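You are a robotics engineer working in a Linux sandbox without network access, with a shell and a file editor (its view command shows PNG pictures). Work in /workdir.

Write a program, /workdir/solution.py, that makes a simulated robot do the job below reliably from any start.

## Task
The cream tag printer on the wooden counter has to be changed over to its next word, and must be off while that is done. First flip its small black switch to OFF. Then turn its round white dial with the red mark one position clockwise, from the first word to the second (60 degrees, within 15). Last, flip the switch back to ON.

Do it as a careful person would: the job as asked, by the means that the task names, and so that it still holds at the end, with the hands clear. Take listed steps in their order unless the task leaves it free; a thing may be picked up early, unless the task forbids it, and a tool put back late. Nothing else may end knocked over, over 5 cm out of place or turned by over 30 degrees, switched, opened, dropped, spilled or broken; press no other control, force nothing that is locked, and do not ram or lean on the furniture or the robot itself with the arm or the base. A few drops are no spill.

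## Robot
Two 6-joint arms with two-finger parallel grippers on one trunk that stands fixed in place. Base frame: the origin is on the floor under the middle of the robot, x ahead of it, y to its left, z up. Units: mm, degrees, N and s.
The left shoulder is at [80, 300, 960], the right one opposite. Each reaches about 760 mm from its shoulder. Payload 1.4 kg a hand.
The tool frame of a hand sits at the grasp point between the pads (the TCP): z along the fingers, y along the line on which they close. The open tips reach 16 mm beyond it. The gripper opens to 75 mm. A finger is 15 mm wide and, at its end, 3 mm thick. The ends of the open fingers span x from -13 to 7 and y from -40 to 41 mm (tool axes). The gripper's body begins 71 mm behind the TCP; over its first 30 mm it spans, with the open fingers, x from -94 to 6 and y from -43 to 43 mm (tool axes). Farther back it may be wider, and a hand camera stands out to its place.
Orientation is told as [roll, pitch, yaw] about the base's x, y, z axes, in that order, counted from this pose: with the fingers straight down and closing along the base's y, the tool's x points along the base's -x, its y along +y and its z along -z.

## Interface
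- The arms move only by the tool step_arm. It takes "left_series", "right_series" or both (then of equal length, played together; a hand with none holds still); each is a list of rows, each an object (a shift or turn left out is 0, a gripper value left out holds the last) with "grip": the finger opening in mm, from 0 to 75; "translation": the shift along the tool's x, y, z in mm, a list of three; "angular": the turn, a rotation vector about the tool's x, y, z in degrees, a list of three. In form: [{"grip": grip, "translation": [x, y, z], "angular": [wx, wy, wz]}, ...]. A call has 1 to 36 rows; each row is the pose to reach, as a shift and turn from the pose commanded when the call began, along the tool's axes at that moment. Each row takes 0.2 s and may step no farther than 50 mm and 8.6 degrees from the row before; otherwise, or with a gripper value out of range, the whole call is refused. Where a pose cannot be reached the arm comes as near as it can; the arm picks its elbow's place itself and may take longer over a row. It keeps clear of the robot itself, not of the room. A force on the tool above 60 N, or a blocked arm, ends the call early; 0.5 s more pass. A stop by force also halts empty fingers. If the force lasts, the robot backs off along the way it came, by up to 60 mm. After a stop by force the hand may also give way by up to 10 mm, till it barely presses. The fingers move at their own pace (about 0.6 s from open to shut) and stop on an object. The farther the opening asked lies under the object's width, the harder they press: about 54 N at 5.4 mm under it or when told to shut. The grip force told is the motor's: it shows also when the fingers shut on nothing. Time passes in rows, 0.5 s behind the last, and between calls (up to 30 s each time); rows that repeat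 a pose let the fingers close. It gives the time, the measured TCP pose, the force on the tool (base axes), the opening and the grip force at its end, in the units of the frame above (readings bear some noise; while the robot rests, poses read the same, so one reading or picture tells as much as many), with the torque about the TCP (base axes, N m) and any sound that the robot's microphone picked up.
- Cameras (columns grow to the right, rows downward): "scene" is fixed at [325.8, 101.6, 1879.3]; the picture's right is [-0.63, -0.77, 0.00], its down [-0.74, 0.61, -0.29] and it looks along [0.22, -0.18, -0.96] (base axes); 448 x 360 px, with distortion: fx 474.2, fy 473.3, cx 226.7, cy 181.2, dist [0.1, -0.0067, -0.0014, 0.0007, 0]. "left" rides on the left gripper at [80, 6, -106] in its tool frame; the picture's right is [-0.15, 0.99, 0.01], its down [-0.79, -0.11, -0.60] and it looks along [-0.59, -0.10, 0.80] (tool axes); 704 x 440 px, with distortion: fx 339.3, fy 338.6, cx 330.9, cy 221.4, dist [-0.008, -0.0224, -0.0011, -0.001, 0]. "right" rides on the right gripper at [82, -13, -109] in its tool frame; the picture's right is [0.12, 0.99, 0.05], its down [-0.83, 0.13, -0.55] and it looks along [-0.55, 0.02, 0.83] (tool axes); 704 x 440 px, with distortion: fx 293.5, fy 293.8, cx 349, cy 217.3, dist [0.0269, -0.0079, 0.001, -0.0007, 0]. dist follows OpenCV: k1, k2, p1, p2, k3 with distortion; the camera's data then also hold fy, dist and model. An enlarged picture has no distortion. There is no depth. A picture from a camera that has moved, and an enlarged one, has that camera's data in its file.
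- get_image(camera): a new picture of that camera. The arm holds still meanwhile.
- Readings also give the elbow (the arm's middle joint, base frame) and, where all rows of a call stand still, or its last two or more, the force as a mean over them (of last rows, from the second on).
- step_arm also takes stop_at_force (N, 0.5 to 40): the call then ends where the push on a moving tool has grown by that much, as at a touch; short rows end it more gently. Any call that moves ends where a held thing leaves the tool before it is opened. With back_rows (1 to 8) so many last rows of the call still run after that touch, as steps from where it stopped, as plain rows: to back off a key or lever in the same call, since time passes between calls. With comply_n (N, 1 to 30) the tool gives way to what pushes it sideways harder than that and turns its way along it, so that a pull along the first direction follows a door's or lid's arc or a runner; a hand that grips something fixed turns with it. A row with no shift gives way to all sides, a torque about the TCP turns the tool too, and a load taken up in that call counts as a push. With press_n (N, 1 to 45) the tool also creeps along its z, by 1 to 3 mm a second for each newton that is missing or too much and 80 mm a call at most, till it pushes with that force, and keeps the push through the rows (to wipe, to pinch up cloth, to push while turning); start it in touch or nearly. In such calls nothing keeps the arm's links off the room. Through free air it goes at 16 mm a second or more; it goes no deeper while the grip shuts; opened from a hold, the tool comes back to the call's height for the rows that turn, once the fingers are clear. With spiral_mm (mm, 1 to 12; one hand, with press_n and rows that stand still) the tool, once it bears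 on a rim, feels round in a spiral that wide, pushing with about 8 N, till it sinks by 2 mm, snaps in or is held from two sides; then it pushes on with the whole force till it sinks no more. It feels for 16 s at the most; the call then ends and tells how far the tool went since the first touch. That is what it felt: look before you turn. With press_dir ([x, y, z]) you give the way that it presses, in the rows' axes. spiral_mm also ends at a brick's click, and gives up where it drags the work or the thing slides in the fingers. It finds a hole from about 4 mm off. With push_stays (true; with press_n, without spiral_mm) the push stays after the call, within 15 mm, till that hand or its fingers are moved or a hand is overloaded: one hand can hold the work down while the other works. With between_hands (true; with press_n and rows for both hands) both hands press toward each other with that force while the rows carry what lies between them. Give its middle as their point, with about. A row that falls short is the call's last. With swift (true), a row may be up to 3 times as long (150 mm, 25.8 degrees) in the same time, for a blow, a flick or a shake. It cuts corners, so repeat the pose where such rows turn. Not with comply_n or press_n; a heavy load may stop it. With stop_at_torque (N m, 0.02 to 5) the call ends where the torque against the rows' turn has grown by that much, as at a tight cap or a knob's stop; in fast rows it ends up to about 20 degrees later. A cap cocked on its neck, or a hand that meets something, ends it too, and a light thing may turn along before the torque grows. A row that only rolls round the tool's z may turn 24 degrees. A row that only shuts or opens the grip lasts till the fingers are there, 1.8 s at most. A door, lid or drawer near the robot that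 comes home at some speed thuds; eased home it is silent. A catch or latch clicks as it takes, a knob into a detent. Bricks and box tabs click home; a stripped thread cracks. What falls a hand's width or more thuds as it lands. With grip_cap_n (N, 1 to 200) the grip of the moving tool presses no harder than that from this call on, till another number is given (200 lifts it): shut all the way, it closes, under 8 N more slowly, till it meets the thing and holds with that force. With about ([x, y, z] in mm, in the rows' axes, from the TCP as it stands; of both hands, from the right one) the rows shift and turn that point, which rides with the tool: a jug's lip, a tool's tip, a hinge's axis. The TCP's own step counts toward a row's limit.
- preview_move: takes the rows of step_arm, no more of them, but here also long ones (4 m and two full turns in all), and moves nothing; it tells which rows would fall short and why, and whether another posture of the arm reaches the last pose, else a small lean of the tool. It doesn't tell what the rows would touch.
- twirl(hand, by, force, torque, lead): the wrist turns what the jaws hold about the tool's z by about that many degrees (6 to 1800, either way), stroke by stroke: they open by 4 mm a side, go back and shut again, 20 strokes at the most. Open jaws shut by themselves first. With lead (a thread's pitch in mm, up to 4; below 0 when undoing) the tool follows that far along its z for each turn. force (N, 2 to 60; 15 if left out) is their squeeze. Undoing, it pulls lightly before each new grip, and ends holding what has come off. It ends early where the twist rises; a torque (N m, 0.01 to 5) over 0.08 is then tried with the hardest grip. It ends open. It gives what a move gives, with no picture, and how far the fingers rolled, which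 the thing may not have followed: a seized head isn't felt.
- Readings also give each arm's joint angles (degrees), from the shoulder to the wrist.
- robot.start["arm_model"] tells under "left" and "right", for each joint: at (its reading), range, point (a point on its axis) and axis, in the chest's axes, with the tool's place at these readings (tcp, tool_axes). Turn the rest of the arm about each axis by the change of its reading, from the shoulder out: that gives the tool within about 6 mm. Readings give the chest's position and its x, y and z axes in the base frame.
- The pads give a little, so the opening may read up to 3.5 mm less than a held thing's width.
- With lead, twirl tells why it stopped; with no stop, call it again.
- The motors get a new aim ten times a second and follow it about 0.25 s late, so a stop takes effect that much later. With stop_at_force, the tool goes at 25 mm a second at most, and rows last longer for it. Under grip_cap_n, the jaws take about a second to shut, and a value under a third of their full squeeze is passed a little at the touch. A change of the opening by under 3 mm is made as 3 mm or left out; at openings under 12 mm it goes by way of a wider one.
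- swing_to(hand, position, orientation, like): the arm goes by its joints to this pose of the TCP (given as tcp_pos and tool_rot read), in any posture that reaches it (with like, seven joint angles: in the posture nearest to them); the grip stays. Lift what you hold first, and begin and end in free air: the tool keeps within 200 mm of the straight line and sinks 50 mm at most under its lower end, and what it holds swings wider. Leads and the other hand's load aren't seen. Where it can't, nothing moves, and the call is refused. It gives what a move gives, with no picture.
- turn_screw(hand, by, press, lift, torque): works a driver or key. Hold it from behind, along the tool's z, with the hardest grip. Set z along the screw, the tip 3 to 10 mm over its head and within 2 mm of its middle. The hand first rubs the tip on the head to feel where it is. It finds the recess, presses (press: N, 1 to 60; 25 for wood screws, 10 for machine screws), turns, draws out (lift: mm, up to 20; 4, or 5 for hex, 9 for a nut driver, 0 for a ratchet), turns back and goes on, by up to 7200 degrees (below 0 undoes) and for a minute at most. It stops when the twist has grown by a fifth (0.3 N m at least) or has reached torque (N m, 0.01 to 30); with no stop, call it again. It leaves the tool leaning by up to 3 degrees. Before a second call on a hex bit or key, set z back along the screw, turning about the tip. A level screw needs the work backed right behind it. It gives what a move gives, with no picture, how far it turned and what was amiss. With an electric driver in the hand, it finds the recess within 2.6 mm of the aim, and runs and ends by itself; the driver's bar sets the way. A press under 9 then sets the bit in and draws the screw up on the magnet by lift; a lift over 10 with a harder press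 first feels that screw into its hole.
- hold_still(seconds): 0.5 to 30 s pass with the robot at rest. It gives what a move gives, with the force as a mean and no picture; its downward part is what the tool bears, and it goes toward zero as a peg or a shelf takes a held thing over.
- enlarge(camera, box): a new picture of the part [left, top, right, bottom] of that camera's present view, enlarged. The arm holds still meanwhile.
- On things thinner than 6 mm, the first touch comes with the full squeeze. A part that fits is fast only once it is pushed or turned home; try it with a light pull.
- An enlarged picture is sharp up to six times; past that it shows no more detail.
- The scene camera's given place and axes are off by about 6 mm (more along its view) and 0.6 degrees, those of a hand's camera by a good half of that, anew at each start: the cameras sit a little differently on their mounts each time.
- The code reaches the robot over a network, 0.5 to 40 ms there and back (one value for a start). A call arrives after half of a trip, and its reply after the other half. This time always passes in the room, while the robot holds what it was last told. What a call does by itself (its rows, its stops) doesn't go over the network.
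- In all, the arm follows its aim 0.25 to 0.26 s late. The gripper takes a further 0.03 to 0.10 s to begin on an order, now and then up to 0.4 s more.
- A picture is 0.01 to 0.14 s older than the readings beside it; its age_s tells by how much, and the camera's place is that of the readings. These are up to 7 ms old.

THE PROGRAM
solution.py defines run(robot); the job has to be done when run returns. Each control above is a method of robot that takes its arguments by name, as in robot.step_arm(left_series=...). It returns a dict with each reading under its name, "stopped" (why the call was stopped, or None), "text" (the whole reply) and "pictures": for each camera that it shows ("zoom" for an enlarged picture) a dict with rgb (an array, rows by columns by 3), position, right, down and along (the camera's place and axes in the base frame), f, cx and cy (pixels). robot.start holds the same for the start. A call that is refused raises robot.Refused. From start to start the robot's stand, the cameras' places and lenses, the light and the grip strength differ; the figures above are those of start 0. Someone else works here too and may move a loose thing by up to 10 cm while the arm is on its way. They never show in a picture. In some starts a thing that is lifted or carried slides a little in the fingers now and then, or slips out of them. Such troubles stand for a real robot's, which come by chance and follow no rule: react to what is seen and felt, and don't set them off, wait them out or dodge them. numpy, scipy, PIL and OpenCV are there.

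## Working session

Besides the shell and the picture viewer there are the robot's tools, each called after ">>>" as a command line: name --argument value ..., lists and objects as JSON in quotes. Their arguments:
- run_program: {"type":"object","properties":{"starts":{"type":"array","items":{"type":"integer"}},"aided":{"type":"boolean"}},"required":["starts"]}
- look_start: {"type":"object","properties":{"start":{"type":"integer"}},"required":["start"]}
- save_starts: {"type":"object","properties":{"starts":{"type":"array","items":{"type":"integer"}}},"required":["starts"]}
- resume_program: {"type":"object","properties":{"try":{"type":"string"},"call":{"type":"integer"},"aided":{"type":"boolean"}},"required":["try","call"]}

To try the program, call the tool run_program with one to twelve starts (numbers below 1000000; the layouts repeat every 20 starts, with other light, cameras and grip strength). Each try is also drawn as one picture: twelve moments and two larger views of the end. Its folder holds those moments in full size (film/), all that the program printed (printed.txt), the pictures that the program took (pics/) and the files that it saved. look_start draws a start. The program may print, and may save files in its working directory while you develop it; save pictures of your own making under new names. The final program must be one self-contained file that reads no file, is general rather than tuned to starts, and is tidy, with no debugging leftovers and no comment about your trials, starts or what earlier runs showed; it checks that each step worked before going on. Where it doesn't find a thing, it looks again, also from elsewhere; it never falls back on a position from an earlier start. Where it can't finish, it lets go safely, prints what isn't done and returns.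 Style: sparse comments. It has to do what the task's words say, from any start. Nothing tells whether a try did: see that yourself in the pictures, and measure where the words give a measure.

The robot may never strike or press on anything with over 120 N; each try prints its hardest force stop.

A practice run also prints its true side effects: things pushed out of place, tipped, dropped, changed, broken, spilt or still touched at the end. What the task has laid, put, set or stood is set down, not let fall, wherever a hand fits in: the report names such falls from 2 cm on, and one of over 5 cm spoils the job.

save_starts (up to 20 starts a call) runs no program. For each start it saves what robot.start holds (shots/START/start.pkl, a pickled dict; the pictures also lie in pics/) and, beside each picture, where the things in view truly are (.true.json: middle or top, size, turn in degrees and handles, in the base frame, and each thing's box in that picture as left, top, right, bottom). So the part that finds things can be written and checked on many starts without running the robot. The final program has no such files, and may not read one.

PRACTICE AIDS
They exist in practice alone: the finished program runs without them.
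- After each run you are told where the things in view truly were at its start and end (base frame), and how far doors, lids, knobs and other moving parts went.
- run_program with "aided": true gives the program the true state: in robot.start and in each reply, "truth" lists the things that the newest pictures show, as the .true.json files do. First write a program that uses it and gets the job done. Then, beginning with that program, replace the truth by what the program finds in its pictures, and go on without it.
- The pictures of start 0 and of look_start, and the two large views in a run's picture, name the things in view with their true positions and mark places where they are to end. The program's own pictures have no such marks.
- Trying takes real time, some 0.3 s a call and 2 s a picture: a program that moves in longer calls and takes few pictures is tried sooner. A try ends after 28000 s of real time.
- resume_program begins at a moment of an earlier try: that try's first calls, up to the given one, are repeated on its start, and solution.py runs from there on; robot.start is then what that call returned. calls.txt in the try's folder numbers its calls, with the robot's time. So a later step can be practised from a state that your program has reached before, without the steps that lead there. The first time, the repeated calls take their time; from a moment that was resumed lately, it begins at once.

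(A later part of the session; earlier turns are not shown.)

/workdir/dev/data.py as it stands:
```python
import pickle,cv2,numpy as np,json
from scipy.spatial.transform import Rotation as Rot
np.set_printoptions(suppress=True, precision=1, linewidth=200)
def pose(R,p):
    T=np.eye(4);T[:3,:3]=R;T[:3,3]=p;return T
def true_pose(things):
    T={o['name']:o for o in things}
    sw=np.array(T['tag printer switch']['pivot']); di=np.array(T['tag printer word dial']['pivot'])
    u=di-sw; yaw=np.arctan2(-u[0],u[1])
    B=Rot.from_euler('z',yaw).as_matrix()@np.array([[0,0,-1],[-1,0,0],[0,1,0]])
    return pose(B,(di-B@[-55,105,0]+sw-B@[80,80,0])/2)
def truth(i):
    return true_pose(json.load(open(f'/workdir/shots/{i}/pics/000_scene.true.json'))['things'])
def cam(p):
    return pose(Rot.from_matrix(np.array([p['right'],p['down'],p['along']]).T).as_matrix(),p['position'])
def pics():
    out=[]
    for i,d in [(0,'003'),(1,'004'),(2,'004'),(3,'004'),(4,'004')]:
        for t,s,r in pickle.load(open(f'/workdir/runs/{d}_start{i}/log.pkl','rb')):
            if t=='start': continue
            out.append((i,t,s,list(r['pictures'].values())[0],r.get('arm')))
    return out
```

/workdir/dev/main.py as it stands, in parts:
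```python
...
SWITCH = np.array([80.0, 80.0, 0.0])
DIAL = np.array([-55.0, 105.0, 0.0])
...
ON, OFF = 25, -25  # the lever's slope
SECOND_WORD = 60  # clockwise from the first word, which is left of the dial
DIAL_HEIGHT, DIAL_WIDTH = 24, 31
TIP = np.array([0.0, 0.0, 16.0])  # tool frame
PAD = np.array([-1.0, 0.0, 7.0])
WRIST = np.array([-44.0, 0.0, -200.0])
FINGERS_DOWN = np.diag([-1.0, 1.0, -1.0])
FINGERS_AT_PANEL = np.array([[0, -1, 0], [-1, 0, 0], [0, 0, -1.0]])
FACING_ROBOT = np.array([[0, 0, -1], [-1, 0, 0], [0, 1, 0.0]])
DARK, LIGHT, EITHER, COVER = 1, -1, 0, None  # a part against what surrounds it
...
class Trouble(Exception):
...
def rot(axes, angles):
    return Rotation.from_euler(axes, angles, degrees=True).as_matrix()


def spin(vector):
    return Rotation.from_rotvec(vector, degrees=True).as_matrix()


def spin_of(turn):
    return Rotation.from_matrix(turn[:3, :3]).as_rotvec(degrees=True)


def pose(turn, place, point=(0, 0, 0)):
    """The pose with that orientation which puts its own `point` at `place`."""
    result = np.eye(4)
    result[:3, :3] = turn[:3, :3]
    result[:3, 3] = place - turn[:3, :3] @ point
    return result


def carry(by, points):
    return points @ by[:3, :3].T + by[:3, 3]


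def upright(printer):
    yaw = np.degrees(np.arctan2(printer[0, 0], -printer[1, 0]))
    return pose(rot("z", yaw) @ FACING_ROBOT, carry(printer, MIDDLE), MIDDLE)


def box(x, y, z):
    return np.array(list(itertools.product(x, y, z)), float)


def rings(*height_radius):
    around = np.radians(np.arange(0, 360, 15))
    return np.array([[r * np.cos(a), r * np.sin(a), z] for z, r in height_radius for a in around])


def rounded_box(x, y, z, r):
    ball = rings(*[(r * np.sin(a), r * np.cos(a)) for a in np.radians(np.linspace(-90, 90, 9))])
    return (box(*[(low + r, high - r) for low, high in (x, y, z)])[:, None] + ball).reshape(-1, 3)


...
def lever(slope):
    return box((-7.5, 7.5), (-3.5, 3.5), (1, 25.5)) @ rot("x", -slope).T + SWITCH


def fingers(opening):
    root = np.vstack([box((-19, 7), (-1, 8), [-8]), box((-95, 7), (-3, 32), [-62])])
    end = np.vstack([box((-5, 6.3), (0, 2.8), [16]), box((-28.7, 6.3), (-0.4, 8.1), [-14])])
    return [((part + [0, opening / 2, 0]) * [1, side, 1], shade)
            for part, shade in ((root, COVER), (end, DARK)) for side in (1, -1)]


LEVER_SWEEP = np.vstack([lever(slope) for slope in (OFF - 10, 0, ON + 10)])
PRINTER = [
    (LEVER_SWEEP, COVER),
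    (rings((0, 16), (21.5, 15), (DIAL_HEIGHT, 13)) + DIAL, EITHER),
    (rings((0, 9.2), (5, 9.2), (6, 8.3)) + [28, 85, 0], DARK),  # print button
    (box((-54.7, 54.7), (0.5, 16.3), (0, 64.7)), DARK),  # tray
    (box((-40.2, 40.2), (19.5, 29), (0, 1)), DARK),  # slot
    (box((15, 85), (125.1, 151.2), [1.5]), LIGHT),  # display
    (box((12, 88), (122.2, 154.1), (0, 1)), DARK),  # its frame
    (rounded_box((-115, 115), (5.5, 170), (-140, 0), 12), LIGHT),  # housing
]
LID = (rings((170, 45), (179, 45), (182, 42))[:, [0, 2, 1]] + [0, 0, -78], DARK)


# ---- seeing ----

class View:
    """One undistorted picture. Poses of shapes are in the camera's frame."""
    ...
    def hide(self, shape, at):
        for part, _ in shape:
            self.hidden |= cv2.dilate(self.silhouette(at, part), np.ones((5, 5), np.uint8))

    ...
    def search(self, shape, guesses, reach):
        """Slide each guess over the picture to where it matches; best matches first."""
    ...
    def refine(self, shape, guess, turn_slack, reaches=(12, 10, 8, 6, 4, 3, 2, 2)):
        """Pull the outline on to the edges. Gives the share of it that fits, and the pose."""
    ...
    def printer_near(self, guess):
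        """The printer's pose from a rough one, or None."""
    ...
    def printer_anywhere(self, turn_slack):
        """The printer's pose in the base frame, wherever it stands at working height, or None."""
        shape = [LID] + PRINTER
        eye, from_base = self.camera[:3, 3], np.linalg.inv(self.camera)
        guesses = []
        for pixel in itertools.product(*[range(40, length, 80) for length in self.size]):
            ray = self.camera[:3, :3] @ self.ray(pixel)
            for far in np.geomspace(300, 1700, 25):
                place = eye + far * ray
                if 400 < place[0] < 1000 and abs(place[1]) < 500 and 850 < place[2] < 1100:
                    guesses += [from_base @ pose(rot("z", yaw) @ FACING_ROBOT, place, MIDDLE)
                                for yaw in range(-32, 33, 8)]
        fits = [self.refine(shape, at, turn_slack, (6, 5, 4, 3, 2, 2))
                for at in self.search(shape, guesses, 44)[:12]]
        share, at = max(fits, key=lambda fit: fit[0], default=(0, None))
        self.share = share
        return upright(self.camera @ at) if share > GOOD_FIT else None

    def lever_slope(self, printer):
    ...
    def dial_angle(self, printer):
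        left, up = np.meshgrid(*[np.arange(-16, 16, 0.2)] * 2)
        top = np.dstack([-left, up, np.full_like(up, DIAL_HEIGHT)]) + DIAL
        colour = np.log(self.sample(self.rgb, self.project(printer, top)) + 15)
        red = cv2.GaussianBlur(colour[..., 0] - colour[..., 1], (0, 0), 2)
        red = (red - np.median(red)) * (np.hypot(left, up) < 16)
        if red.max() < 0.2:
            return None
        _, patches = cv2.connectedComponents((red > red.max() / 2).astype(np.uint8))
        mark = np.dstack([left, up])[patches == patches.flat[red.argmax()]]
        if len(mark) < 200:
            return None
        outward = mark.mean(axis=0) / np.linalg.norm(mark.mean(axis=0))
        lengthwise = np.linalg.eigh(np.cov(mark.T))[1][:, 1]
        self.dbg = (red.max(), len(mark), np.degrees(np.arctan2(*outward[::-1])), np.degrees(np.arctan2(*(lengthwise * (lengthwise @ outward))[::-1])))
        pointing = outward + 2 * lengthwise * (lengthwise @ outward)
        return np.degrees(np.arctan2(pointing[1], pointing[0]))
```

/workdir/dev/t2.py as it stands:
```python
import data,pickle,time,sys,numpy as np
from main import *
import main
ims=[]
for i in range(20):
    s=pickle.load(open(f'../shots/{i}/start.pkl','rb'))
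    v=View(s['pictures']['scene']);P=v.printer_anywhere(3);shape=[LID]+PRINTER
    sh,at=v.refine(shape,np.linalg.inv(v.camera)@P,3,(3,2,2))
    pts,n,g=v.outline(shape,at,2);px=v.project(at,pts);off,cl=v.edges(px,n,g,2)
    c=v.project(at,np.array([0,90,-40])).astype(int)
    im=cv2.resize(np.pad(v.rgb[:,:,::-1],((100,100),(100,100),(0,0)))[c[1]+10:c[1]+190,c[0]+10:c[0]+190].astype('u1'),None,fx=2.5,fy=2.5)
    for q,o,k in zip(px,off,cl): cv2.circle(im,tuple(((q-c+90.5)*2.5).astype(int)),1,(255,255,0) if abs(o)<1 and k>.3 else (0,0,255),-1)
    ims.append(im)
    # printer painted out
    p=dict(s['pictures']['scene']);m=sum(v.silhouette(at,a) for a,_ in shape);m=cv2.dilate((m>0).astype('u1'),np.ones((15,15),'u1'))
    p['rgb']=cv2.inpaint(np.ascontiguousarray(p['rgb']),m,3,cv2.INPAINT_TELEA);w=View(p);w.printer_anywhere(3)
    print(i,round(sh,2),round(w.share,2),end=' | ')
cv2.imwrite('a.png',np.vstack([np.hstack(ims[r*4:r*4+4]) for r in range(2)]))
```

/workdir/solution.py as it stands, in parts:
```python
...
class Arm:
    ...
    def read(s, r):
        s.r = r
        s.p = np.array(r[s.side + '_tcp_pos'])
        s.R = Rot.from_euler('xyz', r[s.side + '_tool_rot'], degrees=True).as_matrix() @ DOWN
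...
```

View /workdir/dev/a.png

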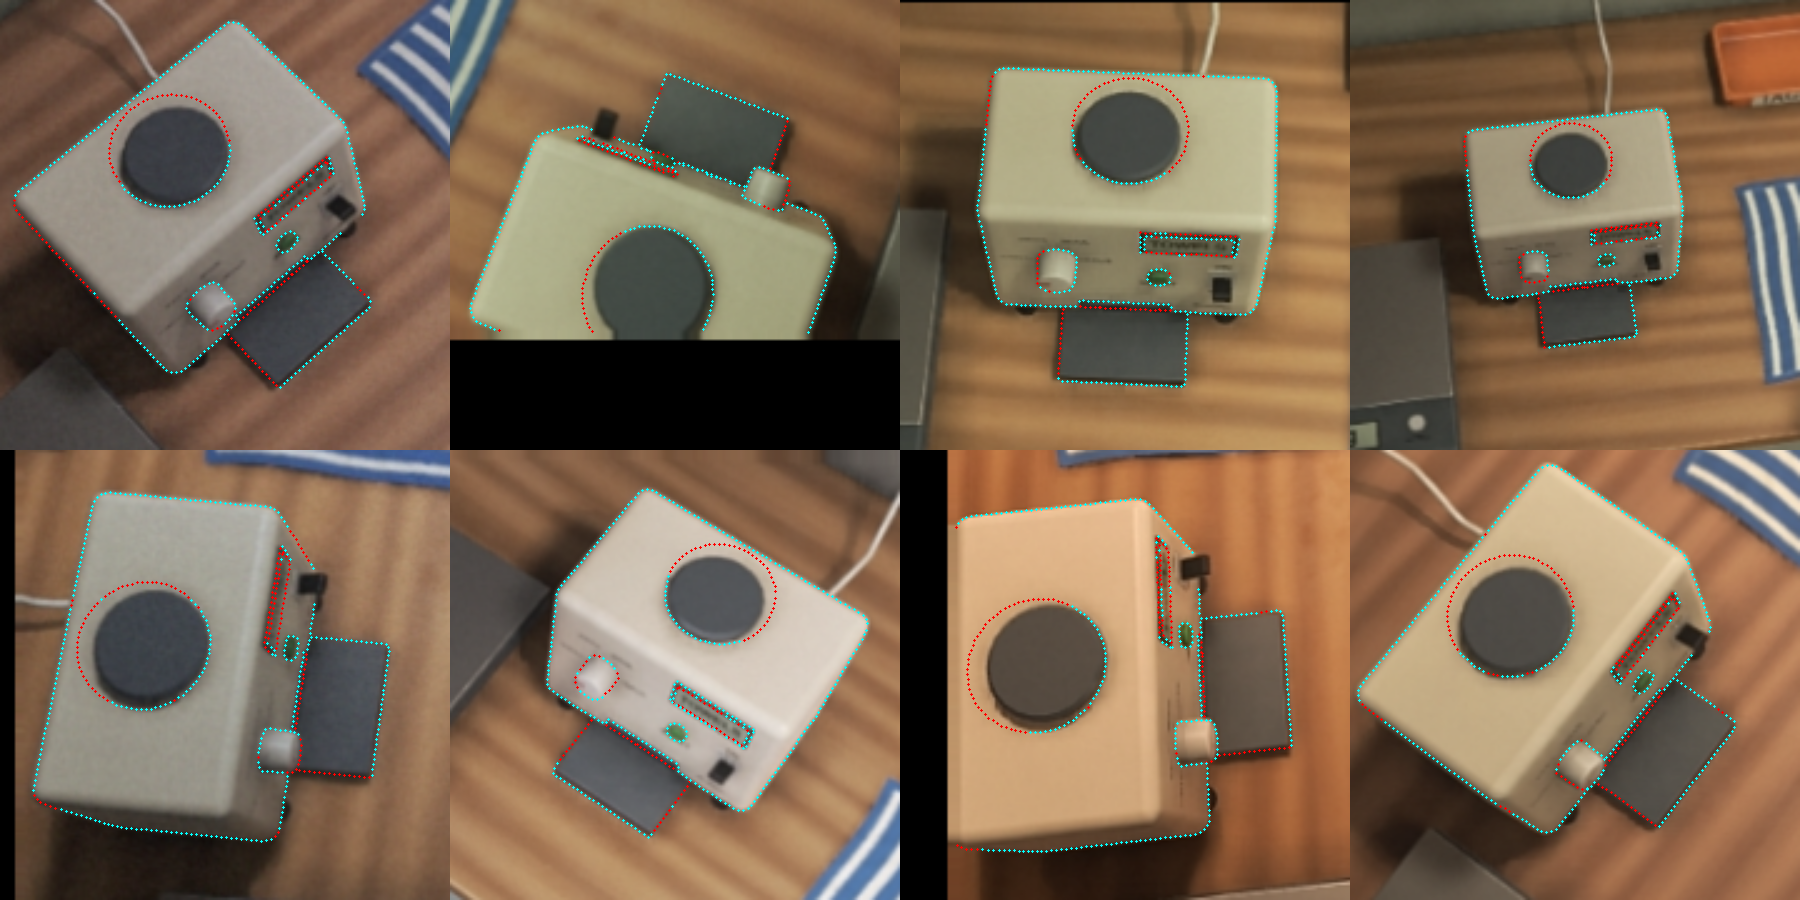

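```bash
cd /workdir/dev; export OMP_NUM_THREADS=1 OPENBLAS_NUM_THREADS=1; python3 - <<'E'
s=open('main.py').read()
a=s.index('LEVER_SWEEP = ');b=s.index('# ---- seeing')
s=s[:a]+'''LEVER_SWEEP = np.vstack([lever(slope) for slope in (OFF - 10, 0, ON + 10)])
KNOB = (rings((0, 16), (21.5, 15), (DIAL_HEIGHT, 13)) + DIAL, EITHER)
BUTTON = (rings((0, 9.2), (5, 9.2), (6, 8.3)) + [28, 85, 0], DARK)
TRAY = (box((-54.7, 54.7), (0.5, 16.3), (0, 64.7)), DARK)
SLOT = (box((-40.2, 40.2), (19.5, 29), (0, 1)), DARK)
DISPLAY = (box((15, 85), (125.1, 151.2), [1.5]), LIGHT)
BEZEL = (box((12, 88), (122.2, 154.1), (0, 1)), DARK)
LID = (rings((170, 40), (179, 40), (182, 37))[:, [0, 2, 1]] + [0, 0, -70], DARK)
HOUSING = (rounded_box((-115, 115), (5.5, 170), (-140, 0), 12), LIGHT)
PRINTER = [(LEVER_SWEEP, COVER), KNOB, BUTTON, TRAY, SLOT, DISPLAY, BEZEL, HOUSING]
PRINTER_FROM_ABOVE = [LID, (LEVER_SWEEP, COVER), KNOB, BUTTON, TRAY, HOUSING]


'''+s[b:]
s=s.replace("        shape = [LID] + PRINTER\n","        shape = PRINTER_FROM_ABOVE\n").replace("red.max() < 0.2","red.max() < 0.12")
s+='''

# ---- moving ----

class Hand:
    """One arm. `at` is the tool's true pose in the printer's frame: what the last
    picture showed, carried on by the readings since."""

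    def __init__(self, robot, side):
        self.robot, self.side = robot, side
        self.outward = 1 if side == "left" else -1
        self.note(robot.start)
        self.home = self.read
        self.parked = True
        self.raised = False
        self.calibrated = False
        self.calibrate(View(robot.start["pictures"][side]))

    def note(self, reply):
        self.read = pose(rot("xyz", reply[f"{self.side}_tool_rot"]) @ FINGERS_DOWN,
                         reply[f"{self.side}_tcp_pos"])
        self.opening = reply[f"{self.side}_gripper_width"]

    def calibrate(self, view):
        """Find the tool's pose in the camera's frame by the fingertips."""
        shape = fingers(self.opening)
        self.mount = np.linalg.inv(view.camera) @ self.read
        for guess in view.search(shape, [self.mount], 24):
            share, mount = view.refine(shape, guess, 0.2, (8, 6, 4, 3, 2, 2))
            LOG('calib', self.side, share, (mount - self.mount)[:3, 3])  #D
            if share > 0.75 and np.linalg.norm((mount - self.mount)[:3, 3]) < 16:
                self.mount, self.calibrated = mount, True

    def anchor(self, printer, at=None):
        self.axes = upright(printer)[:3, :3]
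        self.read_then = self.read
        self.at_then = np.linalg.inv(printer) @ self.read if at is None else at

    @property
    def at(self):
        shift = carry(self.read, WRIST) - carry(self.read_then, WRIST)
        return pose(self.at_then @ np.linalg.inv(self.read_then) @ self.read,
                    carry(self.at_then, WRIST) + self.axes.T @ shift, WRIST)

    def reading_for(self, goal):
        shift = carry(goal, WRIST) - carry(self.at, WRIST)
        return pose(self.read @ np.linalg.inv(self.at) @ goal,
                    carry(self.read, WRIST) + self.axes @ shift, WRIST)

    def play(self, steps, grip=None, **options):
        """Run poses that are given in the tool's present frame."""
        rows = [{"translation": step[:3, 3].tolist(), "angular": spin_of(step).tolist()}
                for step in steps]
        if grip is not None:
            rows = [dict(row, grip=grip) for row in rows]
        reply = self.robot.step_arm(**{f"{self.side}_series": rows}, **options)
        self.note(reply)
        LOG('play', self, steps, reply)  #D
        if reply["stopped"]:
            raise Trouble(f"the {self.side} arm was stopped: {reply['stopped']}")
        return reply

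    def travel(self, reading, pace=30, grip=None):
        way = np.linalg.inv(self.read) @ reading
        shift, turn = way[:3, 3], spin_of(way)
        rows = min(36, int(max(np.linalg.norm(shift) / pace, np.linalg.norm(turn) / 7)) + 1)
        return self.play([pose(spin(turn * k), shift * k) for k in np.arange(1, rows + 1) / rows], grip)

    def go(self, goal, pace=10, grip=None):
        return self.travel(self.reading_for(goal), pace, grip)

    def look(self):
        """Fix the hand's pose by a new picture; gives the picture and the printer's pose in it."""
        for _ in range(2):
            view = View(self.robot.get_image(camera=self.side)["pictures"][self.side])
            if not self.calibrated and self.opening > 60:
                self.calibrate(view)
            view.hide(fingers(self.opening), self.mount)
            printer = view.printer_near(self.mount @ np.linalg.inv(self.at))
            LOG('look', self, view, printer)  #D
            if printer is not None:
                self.anchor(view.camera @ printer, np.linalg.inv(printer) @ self.mount)
                return view, printer
        raise Trouble(f"the {self.side} camera doesn't find the panel")

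    def rest_pose(self):
        return pose(FACING_ROBOT @ aim(-90 * self.outward),
                    self.home[:3, 3] + [60, 30 * self.outward, 160])

    def lift(self):
        if not self.raised:
            self.travel(pose(self.home, self.home[:3, 3] + [0, 0, 120]))
            self.raised = True
            self.travel(self.rest_pose())

    def face(self, printer, turn, x):
        """Come before the panel, far enough off for the readings' error, and look at it."""
        self.lift()
        self.anchor(printer)
        self.parked = False
        for place in ([x, 135, 140], [x - 30, 150, 180], [x + 30, 150, 180]):
            self.go(pose(turn, place), 30, grip=75)
            try:
                seen = self.look()
            except Trouble:
                continue
            if self.calibrated:
                return seen
        raise Trouble(f"the {self.side} camera doesn't find both the panel and the fingers")

    def approach(self, turn, point, place, clear, leeway, grip):
        """Bring a point of the tool straight in to a place; it is lined up before depth `clear`.

        Corrections are blended into forward steps, which keeps the joints' friction on one side.
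        """
        for depth in clear + np.array([55, 35, 20, 8, 0]):
            self.go(pose(turn, [*place[:2], depth], point), 15, grip)
            if depth - clear in (55, 8):
                self.look()
        self.line_up(turn, point, [*place[:2], clear], np.array(leeway) + 1)
        for depth in np.linspace(clear, place[2], 4)[1:]:
            self.go(pose(turn, [*place[:2], depth], point), 5)
        return self.line_up(turn, point, place, leeway)

    def line_up(self, turn, point, place, leeway):
        for _ in range(5):
            seen = self.look()
            miss = abs(carry(self.at, point) - place)
            if (miss < leeway).all():
                return seen
            if miss.max() > 20:
                break
            for _ in range(8):
                self.go(pose(turn, place, point), 5)
                if (abs(carry(self.at, point) - place) < 0.6 * np.array(leeway)).all():
                    break
        raise Trouble(f"the {self.side} hand doesn't line up with its control")

    def back_off(self, depth, rise=0):
        x, y, z = carry(self.at, TIP)
        if z < depth:
            self.go(pose(self.at, [x, y + rise, depth], TIP))

    def park(self):
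        if not self.parked:
            if 10 < self.opening < 70:
                self.play([np.eye(4)] * 3, 75)
            self.back_off(55)
            self.back_off(130, 45)
            self.travel(self.rest_pose(), grip=75)
            self.parked = True


def aim(roll, dip=0):
    """Fingers at the panel, dipped; the camera is under them at roll 0, which counts clockwise."""
    return rot("x", -dip) @ FINGERS_AT_PANEL @ rot("z", roll)


# ---- the job ----

def find_printer(robot, hands):
    printer = View(robot.get_image(camera="scene")["pictures"]["scene"]).printer_anywhere(1)
    LOG('scene', printer)  #D
    if printer is None:
        raise Trouble("the printer isn't found")
    return printer


def flip_switch(hand, printer, wanted):
    """Push the lever's end up or down with the side of the shut fingertips."""
    turn = aim(90, 15)
    way = np.sign(wanted)
    start, end = (50, 79) if wanted == ON else (106, 81)
    view, seen = hand.face(printer, turn, 30)
    slope = view.lever_slope(seen)
    if slope is not None and slope * way >= 15:
        return
    hand.approach(turn, TIP, [SWITCH[0], start, 13], 36, [2, 3, 2], grip=0)
    asked = 0
    while asked < 70:
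        height = carry(hand.at, TIP)[1]
        if (end - height) * way < 1:
            break
        hand.go(pose(hand.at, [SWITCH[0], height + 4 * way, 13], TIP))
        hand.look()  #D
        asked += 4
    lag = asked - (carry(hand.at, TIP)[1] - start) * way
    hand.go(pose(hand.at, hand.at[:3, 3] - [0, lag * way, 0]))
    hand.back_off(55)
    view, seen = hand.look()
    slope = view.lever_slope(seen)
    if slope is None or slope * way < 15:
        raise Trouble("the lever didn't go over")


def turn_dial(hand, printer):
    """Take the dial by its sides and turn it about its own axis."""
    turn = aim(-103) @ rot("y", 8)  # the lean keeps the camera off the counter as the hand turns
    hand.face(printer, turn, -10)
    grasp = DIAL + [0, 0, 15]
    view, seen = hand.approach(turn, PAD, grasp, 45, [2, 2.5, 2], grip=75)
    angle = view.dial_angle(seen)
    hand.play([np.eye(4)] * 7, 0, grip_cap_n=30)
    hand.look()  #D
    sweep = np.linspace(0, SECOND_WORD - angle, 16)[1:]
    hand.play([np.linalg.inv(hand.read) @ hand.reading_for(pose(rot("z", -by), DIAL, DIAL) @ hand.at)
               for by in sweep])
    hand.look()  #D
    hand.play([np.eye(4)] * 4, 75)
    hand.look()  #D
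    hand.back_off(55, 10)
    hand.look()


def run(robot):
    left, right = Hand(robot, "left"), Hand(robot, "right")
    flip_switch(right, find_printer(robot, 0), OFF)
    right.park()
    turn_dial(left, find_printer(robot, 0))
    left.park()
    flip_switch(right, find_printer(robot, 0), ON)
    right.park()
'''
open('main.py','w').write(s)
E
cat > log.py <<'E'


np.set_printoptions(suppress=True, precision=1, linewidth=200)
def _w(*a):
    with open('trace.txt', 'a') as f: print(*a, file=f)
def LOG(kind, *a):
    if kind == 'play':
        h, steps, r = a
        extra = [l for l in r['text'].split('\n') if not l.startswith(('left_', 'right_', 'time', 'chest')) and 'joints allow' not in l]
        ok = hasattr(h, 'axes')
        _w(f"{r['time']:5.1f}", h.side[0], 'cmd', (h.at[:3, :3] if ok else np.eye(3)) @ steps[-1][:3, 3], 'at', carry(h.at, TIP if h.side == 'right' else PAD) if ok else h.read[:3, 3], 'F', r[h.side + '_force'], 'Mx', r[h.side + '_moment'][0], 'w', h.opening, 'j6', r[h.side + '_joint angles'][-1], r['stopped'] or '', *extra, *[(k, v) for k, v in r.items() if not k.startswith(('left', 'right', 'time', 'chest', 'text', 'stopped', 'pictures', 'truth'))])
    elif kind == 'look':
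        h, v, p = a
        if p is None: return _w('      LOOK none')
        at = np.linalg.inv(p) @ h.mount; pt = TIP if h.side == 'right' else PAD
        v.match = 0
        s = v.lever_slope(p); d = v.dial_angle(p) if h.side == 'left' else None
        _w('      LOOK', round(v.refine(PRINTER, p, 5, (2,))[0], 2), 'at', carry(at, pt), 'jump', carry(at, pt) - carry(h.at, pt), spin_of(at @ np.linalg.inv(h.at)), 'lever', s, round(v.match, 2), 'dial', d if d is None else round(d, 1))
    elif kind == 'scene':
        _w('scene', None if a[0] is None else carry(a[0], DIAL))
    else: _w(kind, *a)
E
cat > mk.sh <<'E'
#!/bin/bash
cd /workdir/dev
if [ "$1" = clean ]; then grep -v '#D$' main.py > ../solution.py; else cat main.py log.py $1 > ../solution.py; fi
E
chmod +x mk.sh; ./mk.sh; sed -i 's/shape=\[LID\]+PRINTER/shape=PRINTER_FROM_ABOVE/' t2.py; python3 t2.py; echo; python3 -c "
from main import *
np.set_printoptions(suppress=True,precision=2)
cam=np.array([85,8,-108.])
for t in [aim(90,15),aim(-103),aim(-103)@rot('y',8),rot('z',-60)@aim(-103)@rot('y',8)]: print(t@cam,t@WRIST,np.linalg.det(t))
"
```

```text
0 0.76 0.42 | 1 0.8 0.38 | 2 0.82 0.36 | 3 0.8 0.36 | 4 0.74 0.32 | 5 0.84 0.37 | 6 0.8 0.37 | 7 0.78 0.39 | 8 0.83 0.39 | 9 0.81 0.38 | 10 0.81 0.36 | 11 0.9 0.33 | 12 0.8 0.38 | 13 0.76 0.32 | 14 0.82 0.38 | 15 0.78 0.35 | 16 0.79 0.34 | 17 0.84 0.51 | 18 0.82 0.45 | 19 0.81 0.37 | 
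[-85.    35.68 102.25] [ 44.    51.76 193.19] 0.9999999999999998
[ 84.62  11.33 108.  ] [-42.87  -9.9  200.  ] 1.0
[ 69.17   7.76 118.78] [-69.58 -16.06 191.93] 0.9999999999999997
[ 41.3  -56.02 118.78] [-48.7   52.22 191.93] 0.9999999999999998
```

>>> run_program --starts '[0,1]'

```text
start 0: the program crashed; ended at 104 s after 124 calls; force stops 0; side effects: none; picture: runs/005_start0/film.png
truly, at the start (base frame, mm): tag printer switch middle [722.0, -69.0, 966.0], turned to 50.0 degrees (shut 0.0, open 50.0); tag printer word dial middle [710.0, 65.0, 986.0], turned to 0.0 degrees (shut 0.0, open 180.0); laundry scale zero button middle [559.0, 204.0, 920.0], slid to -0.0 (shut 0.0, open 3.0); laundry scale middle [648.0, 296.0, 901.0], turned -85.0 degrees; creased tea towel middle [746.0, -360.0, 882.0], its own corners [[597.0, -194.0, 882.0], [624.0, -533.0, 882.0], [886.0, -521.0, 882.0], [859.0, -182.0, 882.0]], 100% lying open; soap drawer middle [671.0, 571.0, 754.0], slid to 0.0 (shut 0.0, open 368.0); tag printer print button middle [725.0, -17.0, 966.0], slid to -0.0 (shut 0.0, open 3.0); tablet drawer middle [716.0, 18.0, 754.0], slid to 0.0 (shut 0.0, open 368.0)
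truly, at the end (base frame, mm): tag printer switch middle [727.0, -70.0, 956.0], turned to -0.0 degrees (shut 0.0, open 50.0); tag printer word dial middle [712.0, 64.0, 986.0], turned to 59.6 degrees (shut 0.0, open 180.0); tag printer print button middle [729.0, -17.0, 966.0], slid to -0.0 (shut 0.0, open 3.0); tag printer middle [767.0, 14.0, 972.0], turned -84.0 degrees; tablet drawer middle [716.0, 18.0, 754.0], slid to 0.0 (shut 0.0, open 368.0); laundry scale zero button middle [559.0, 204.0, 920.0], slid to -0.0 (shut 0.0, open 3.0); laundry scale middle [648.0, 296.0, 901.0], turned -85.0 degrees; creased tea towel middle [746.0, -360.0, 882.0], its own corners [[597.0, -194.0, 882.0], [624.0, -533.0, 882.0], [886.0, -521.0, 882.0], [859.0, -182.0, 882.0]], 100% lying open; tag printer cord middle [1001.0, -29.0, 932.0]; tag tray middle [1039.0, -254.0, 897.0], turned -85.0 degrees; soap drawer middle [671.0, 571.0, 754.0], slid to 0.0 (shut 0.0, open 368.0)
truly, parts that move: tag printer switch turns from 0 (shut) to 50 (open) degrees: 50 at the start, 0 to 50 on the way, -0 at the end; tag printer word dial turns from 0 (shut) to 180 (open) degrees: 0 at the start, 0 to 59.6 on the way, 59.6 at the end; laundry scale zero button slides from 0 (shut) to 3 (open) mm: -0 at the start, -0 to -0 on the way, -0 at the end; soap drawer slides from 0 (shut) to 368 (open) mm: 0 at the start, 0 to 0 on the way, 0 at the end; tag printer print button slides from 0 (shut) to 3 (open) mm: -0 at the start, -0 to -0 on the way, -0 at the end; tablet drawer slides from 0 (shut) to 368 (open) mm: 0 at the start, 0 to 0 on the way, 0 at the end
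Traceback (most recent call last):
  File "solution.py", line 517, in run
    flip_switch(right, find_printer(robot, 0), ON)
    ~~~~~~~~~~~^^^^^^^^^^^^^^^^^^^^^^^^^^^^^^^^^^^
  File "solution.py", line 489, in flip_switch
    raise Trouble("the lever didn't go over")
<run_path>.Trouble: the lever didn't go over

start 1: the program crashed; ended at 108 s after 132 calls; force stops 0; side effects: none; picture: runs/005_start1/film.png
truly, at the start (base frame, mm): tag printer switch middle [743.0, -85.0, 959.0], turned to 50.0 degrees (shut 0.0, open 50.0); tag printer word dial middle [748.0, 50.0, 979.0], turned to 0.0 degrees (shut 0.0, open 180.0); laundry scale zero button middle [615.0, 206.0, 913.0], slid to -0.0 (shut 0.0, open 3.0); laundry scale middle [716.0, 286.0, 894.0], turned -93.0 degrees; creased tea towel middle [731.0, -376.0, 875.0], its own corners [[604.0, -193.0, 875.0], [587.0, -533.0, 875.0], [849.0, -554.0, 875.0], [865.0, -214.0, 875.0]], 100% lying open; rag drawer middle [722.0, -552.0, 747.0], slid to -0.0 (shut 0.0, open 368.0); tag printer print button middle [753.0, -34.0, 959.0], slid to -0.0 (shut 0.0, open 3.0)
truly, at the end (base frame, mm): tag printer switch middle [745.0, -86.0, 949.0], turned to -0.0 degrees (shut 0.0, open 50.0); tag printer word dial middle [750.0, 49.0, 979.0], turned to 59.5 degrees (shut 0.0, open 180.0); tag printer print button middle [755.0, -34.0, 959.0], slid to -0.0 (shut 0.0, open 3.0); tag printer middle [797.0, -8.0, 965.0], turned -92.0 degrees; tablet drawer middle [748.0, 2.0, 747.0], slid to 0.0 (shut 0.0, open 368.0); laundry scale zero button middle [615.0, 206.0, 913.0], slid to -0.0 (shut 0.0, open 3.0); laundry scale middle [716.0, 286.0, 894.0], turned -93.0 degrees; creased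 tea towel middle [731.0, -376.0, 875.0], its own corners [[604.0, -193.0, 875.0], [587.0, -533.0, 875.0], [849.0, -554.0, 875.0], [865.0, -214.0, 875.0]], 100% lying open; tag tray middle [1034.0, -309.0, 890.0], turned -93.0 degrees
truly, parts that move: tag printer switch turns from 0 (shut) to 50 (open) degrees: 50 at the start, -0 to 50 on the way, -0 at the end; tag printer word dial turns from 0 (shut) to 180 (open) degrees: 0 at the start, 0 to 59.5 on the way, 59.5 at the end; laundry scale zero button slides from 0 (shut) to 3 (open) mm: -0 at the start, -0 to -0 on the way, -0 at the end; rag drawer slides from 0 (shut) to 368 (open) mm: -0 at the start, -0 to -0 on the way, -0 at the end; tag printer print button slides from 0 (shut) to 3 (open) mm: -0 at the start, -0 to -0 on the way, -0 at the end; tablet drawer slides from 0 (shut) to 368 (open) mm: 0 at the start, 0 to 0 on the way, 0 at the end
Traceback (most recent call last):
  File "solution.py", line 517, in run
    flip_switch(right, find_printer(robot, 0), ON)
    ~~~~~~~~~~~^^^^^^^^^^^^^^^^^^^^^^^^^^^^^^^^^^^
  File "solution.py", line 489, in flip_switch
    raise Trouble("the lever didn't go over")
<run_path>.Trouble: the lever didn't go over
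```

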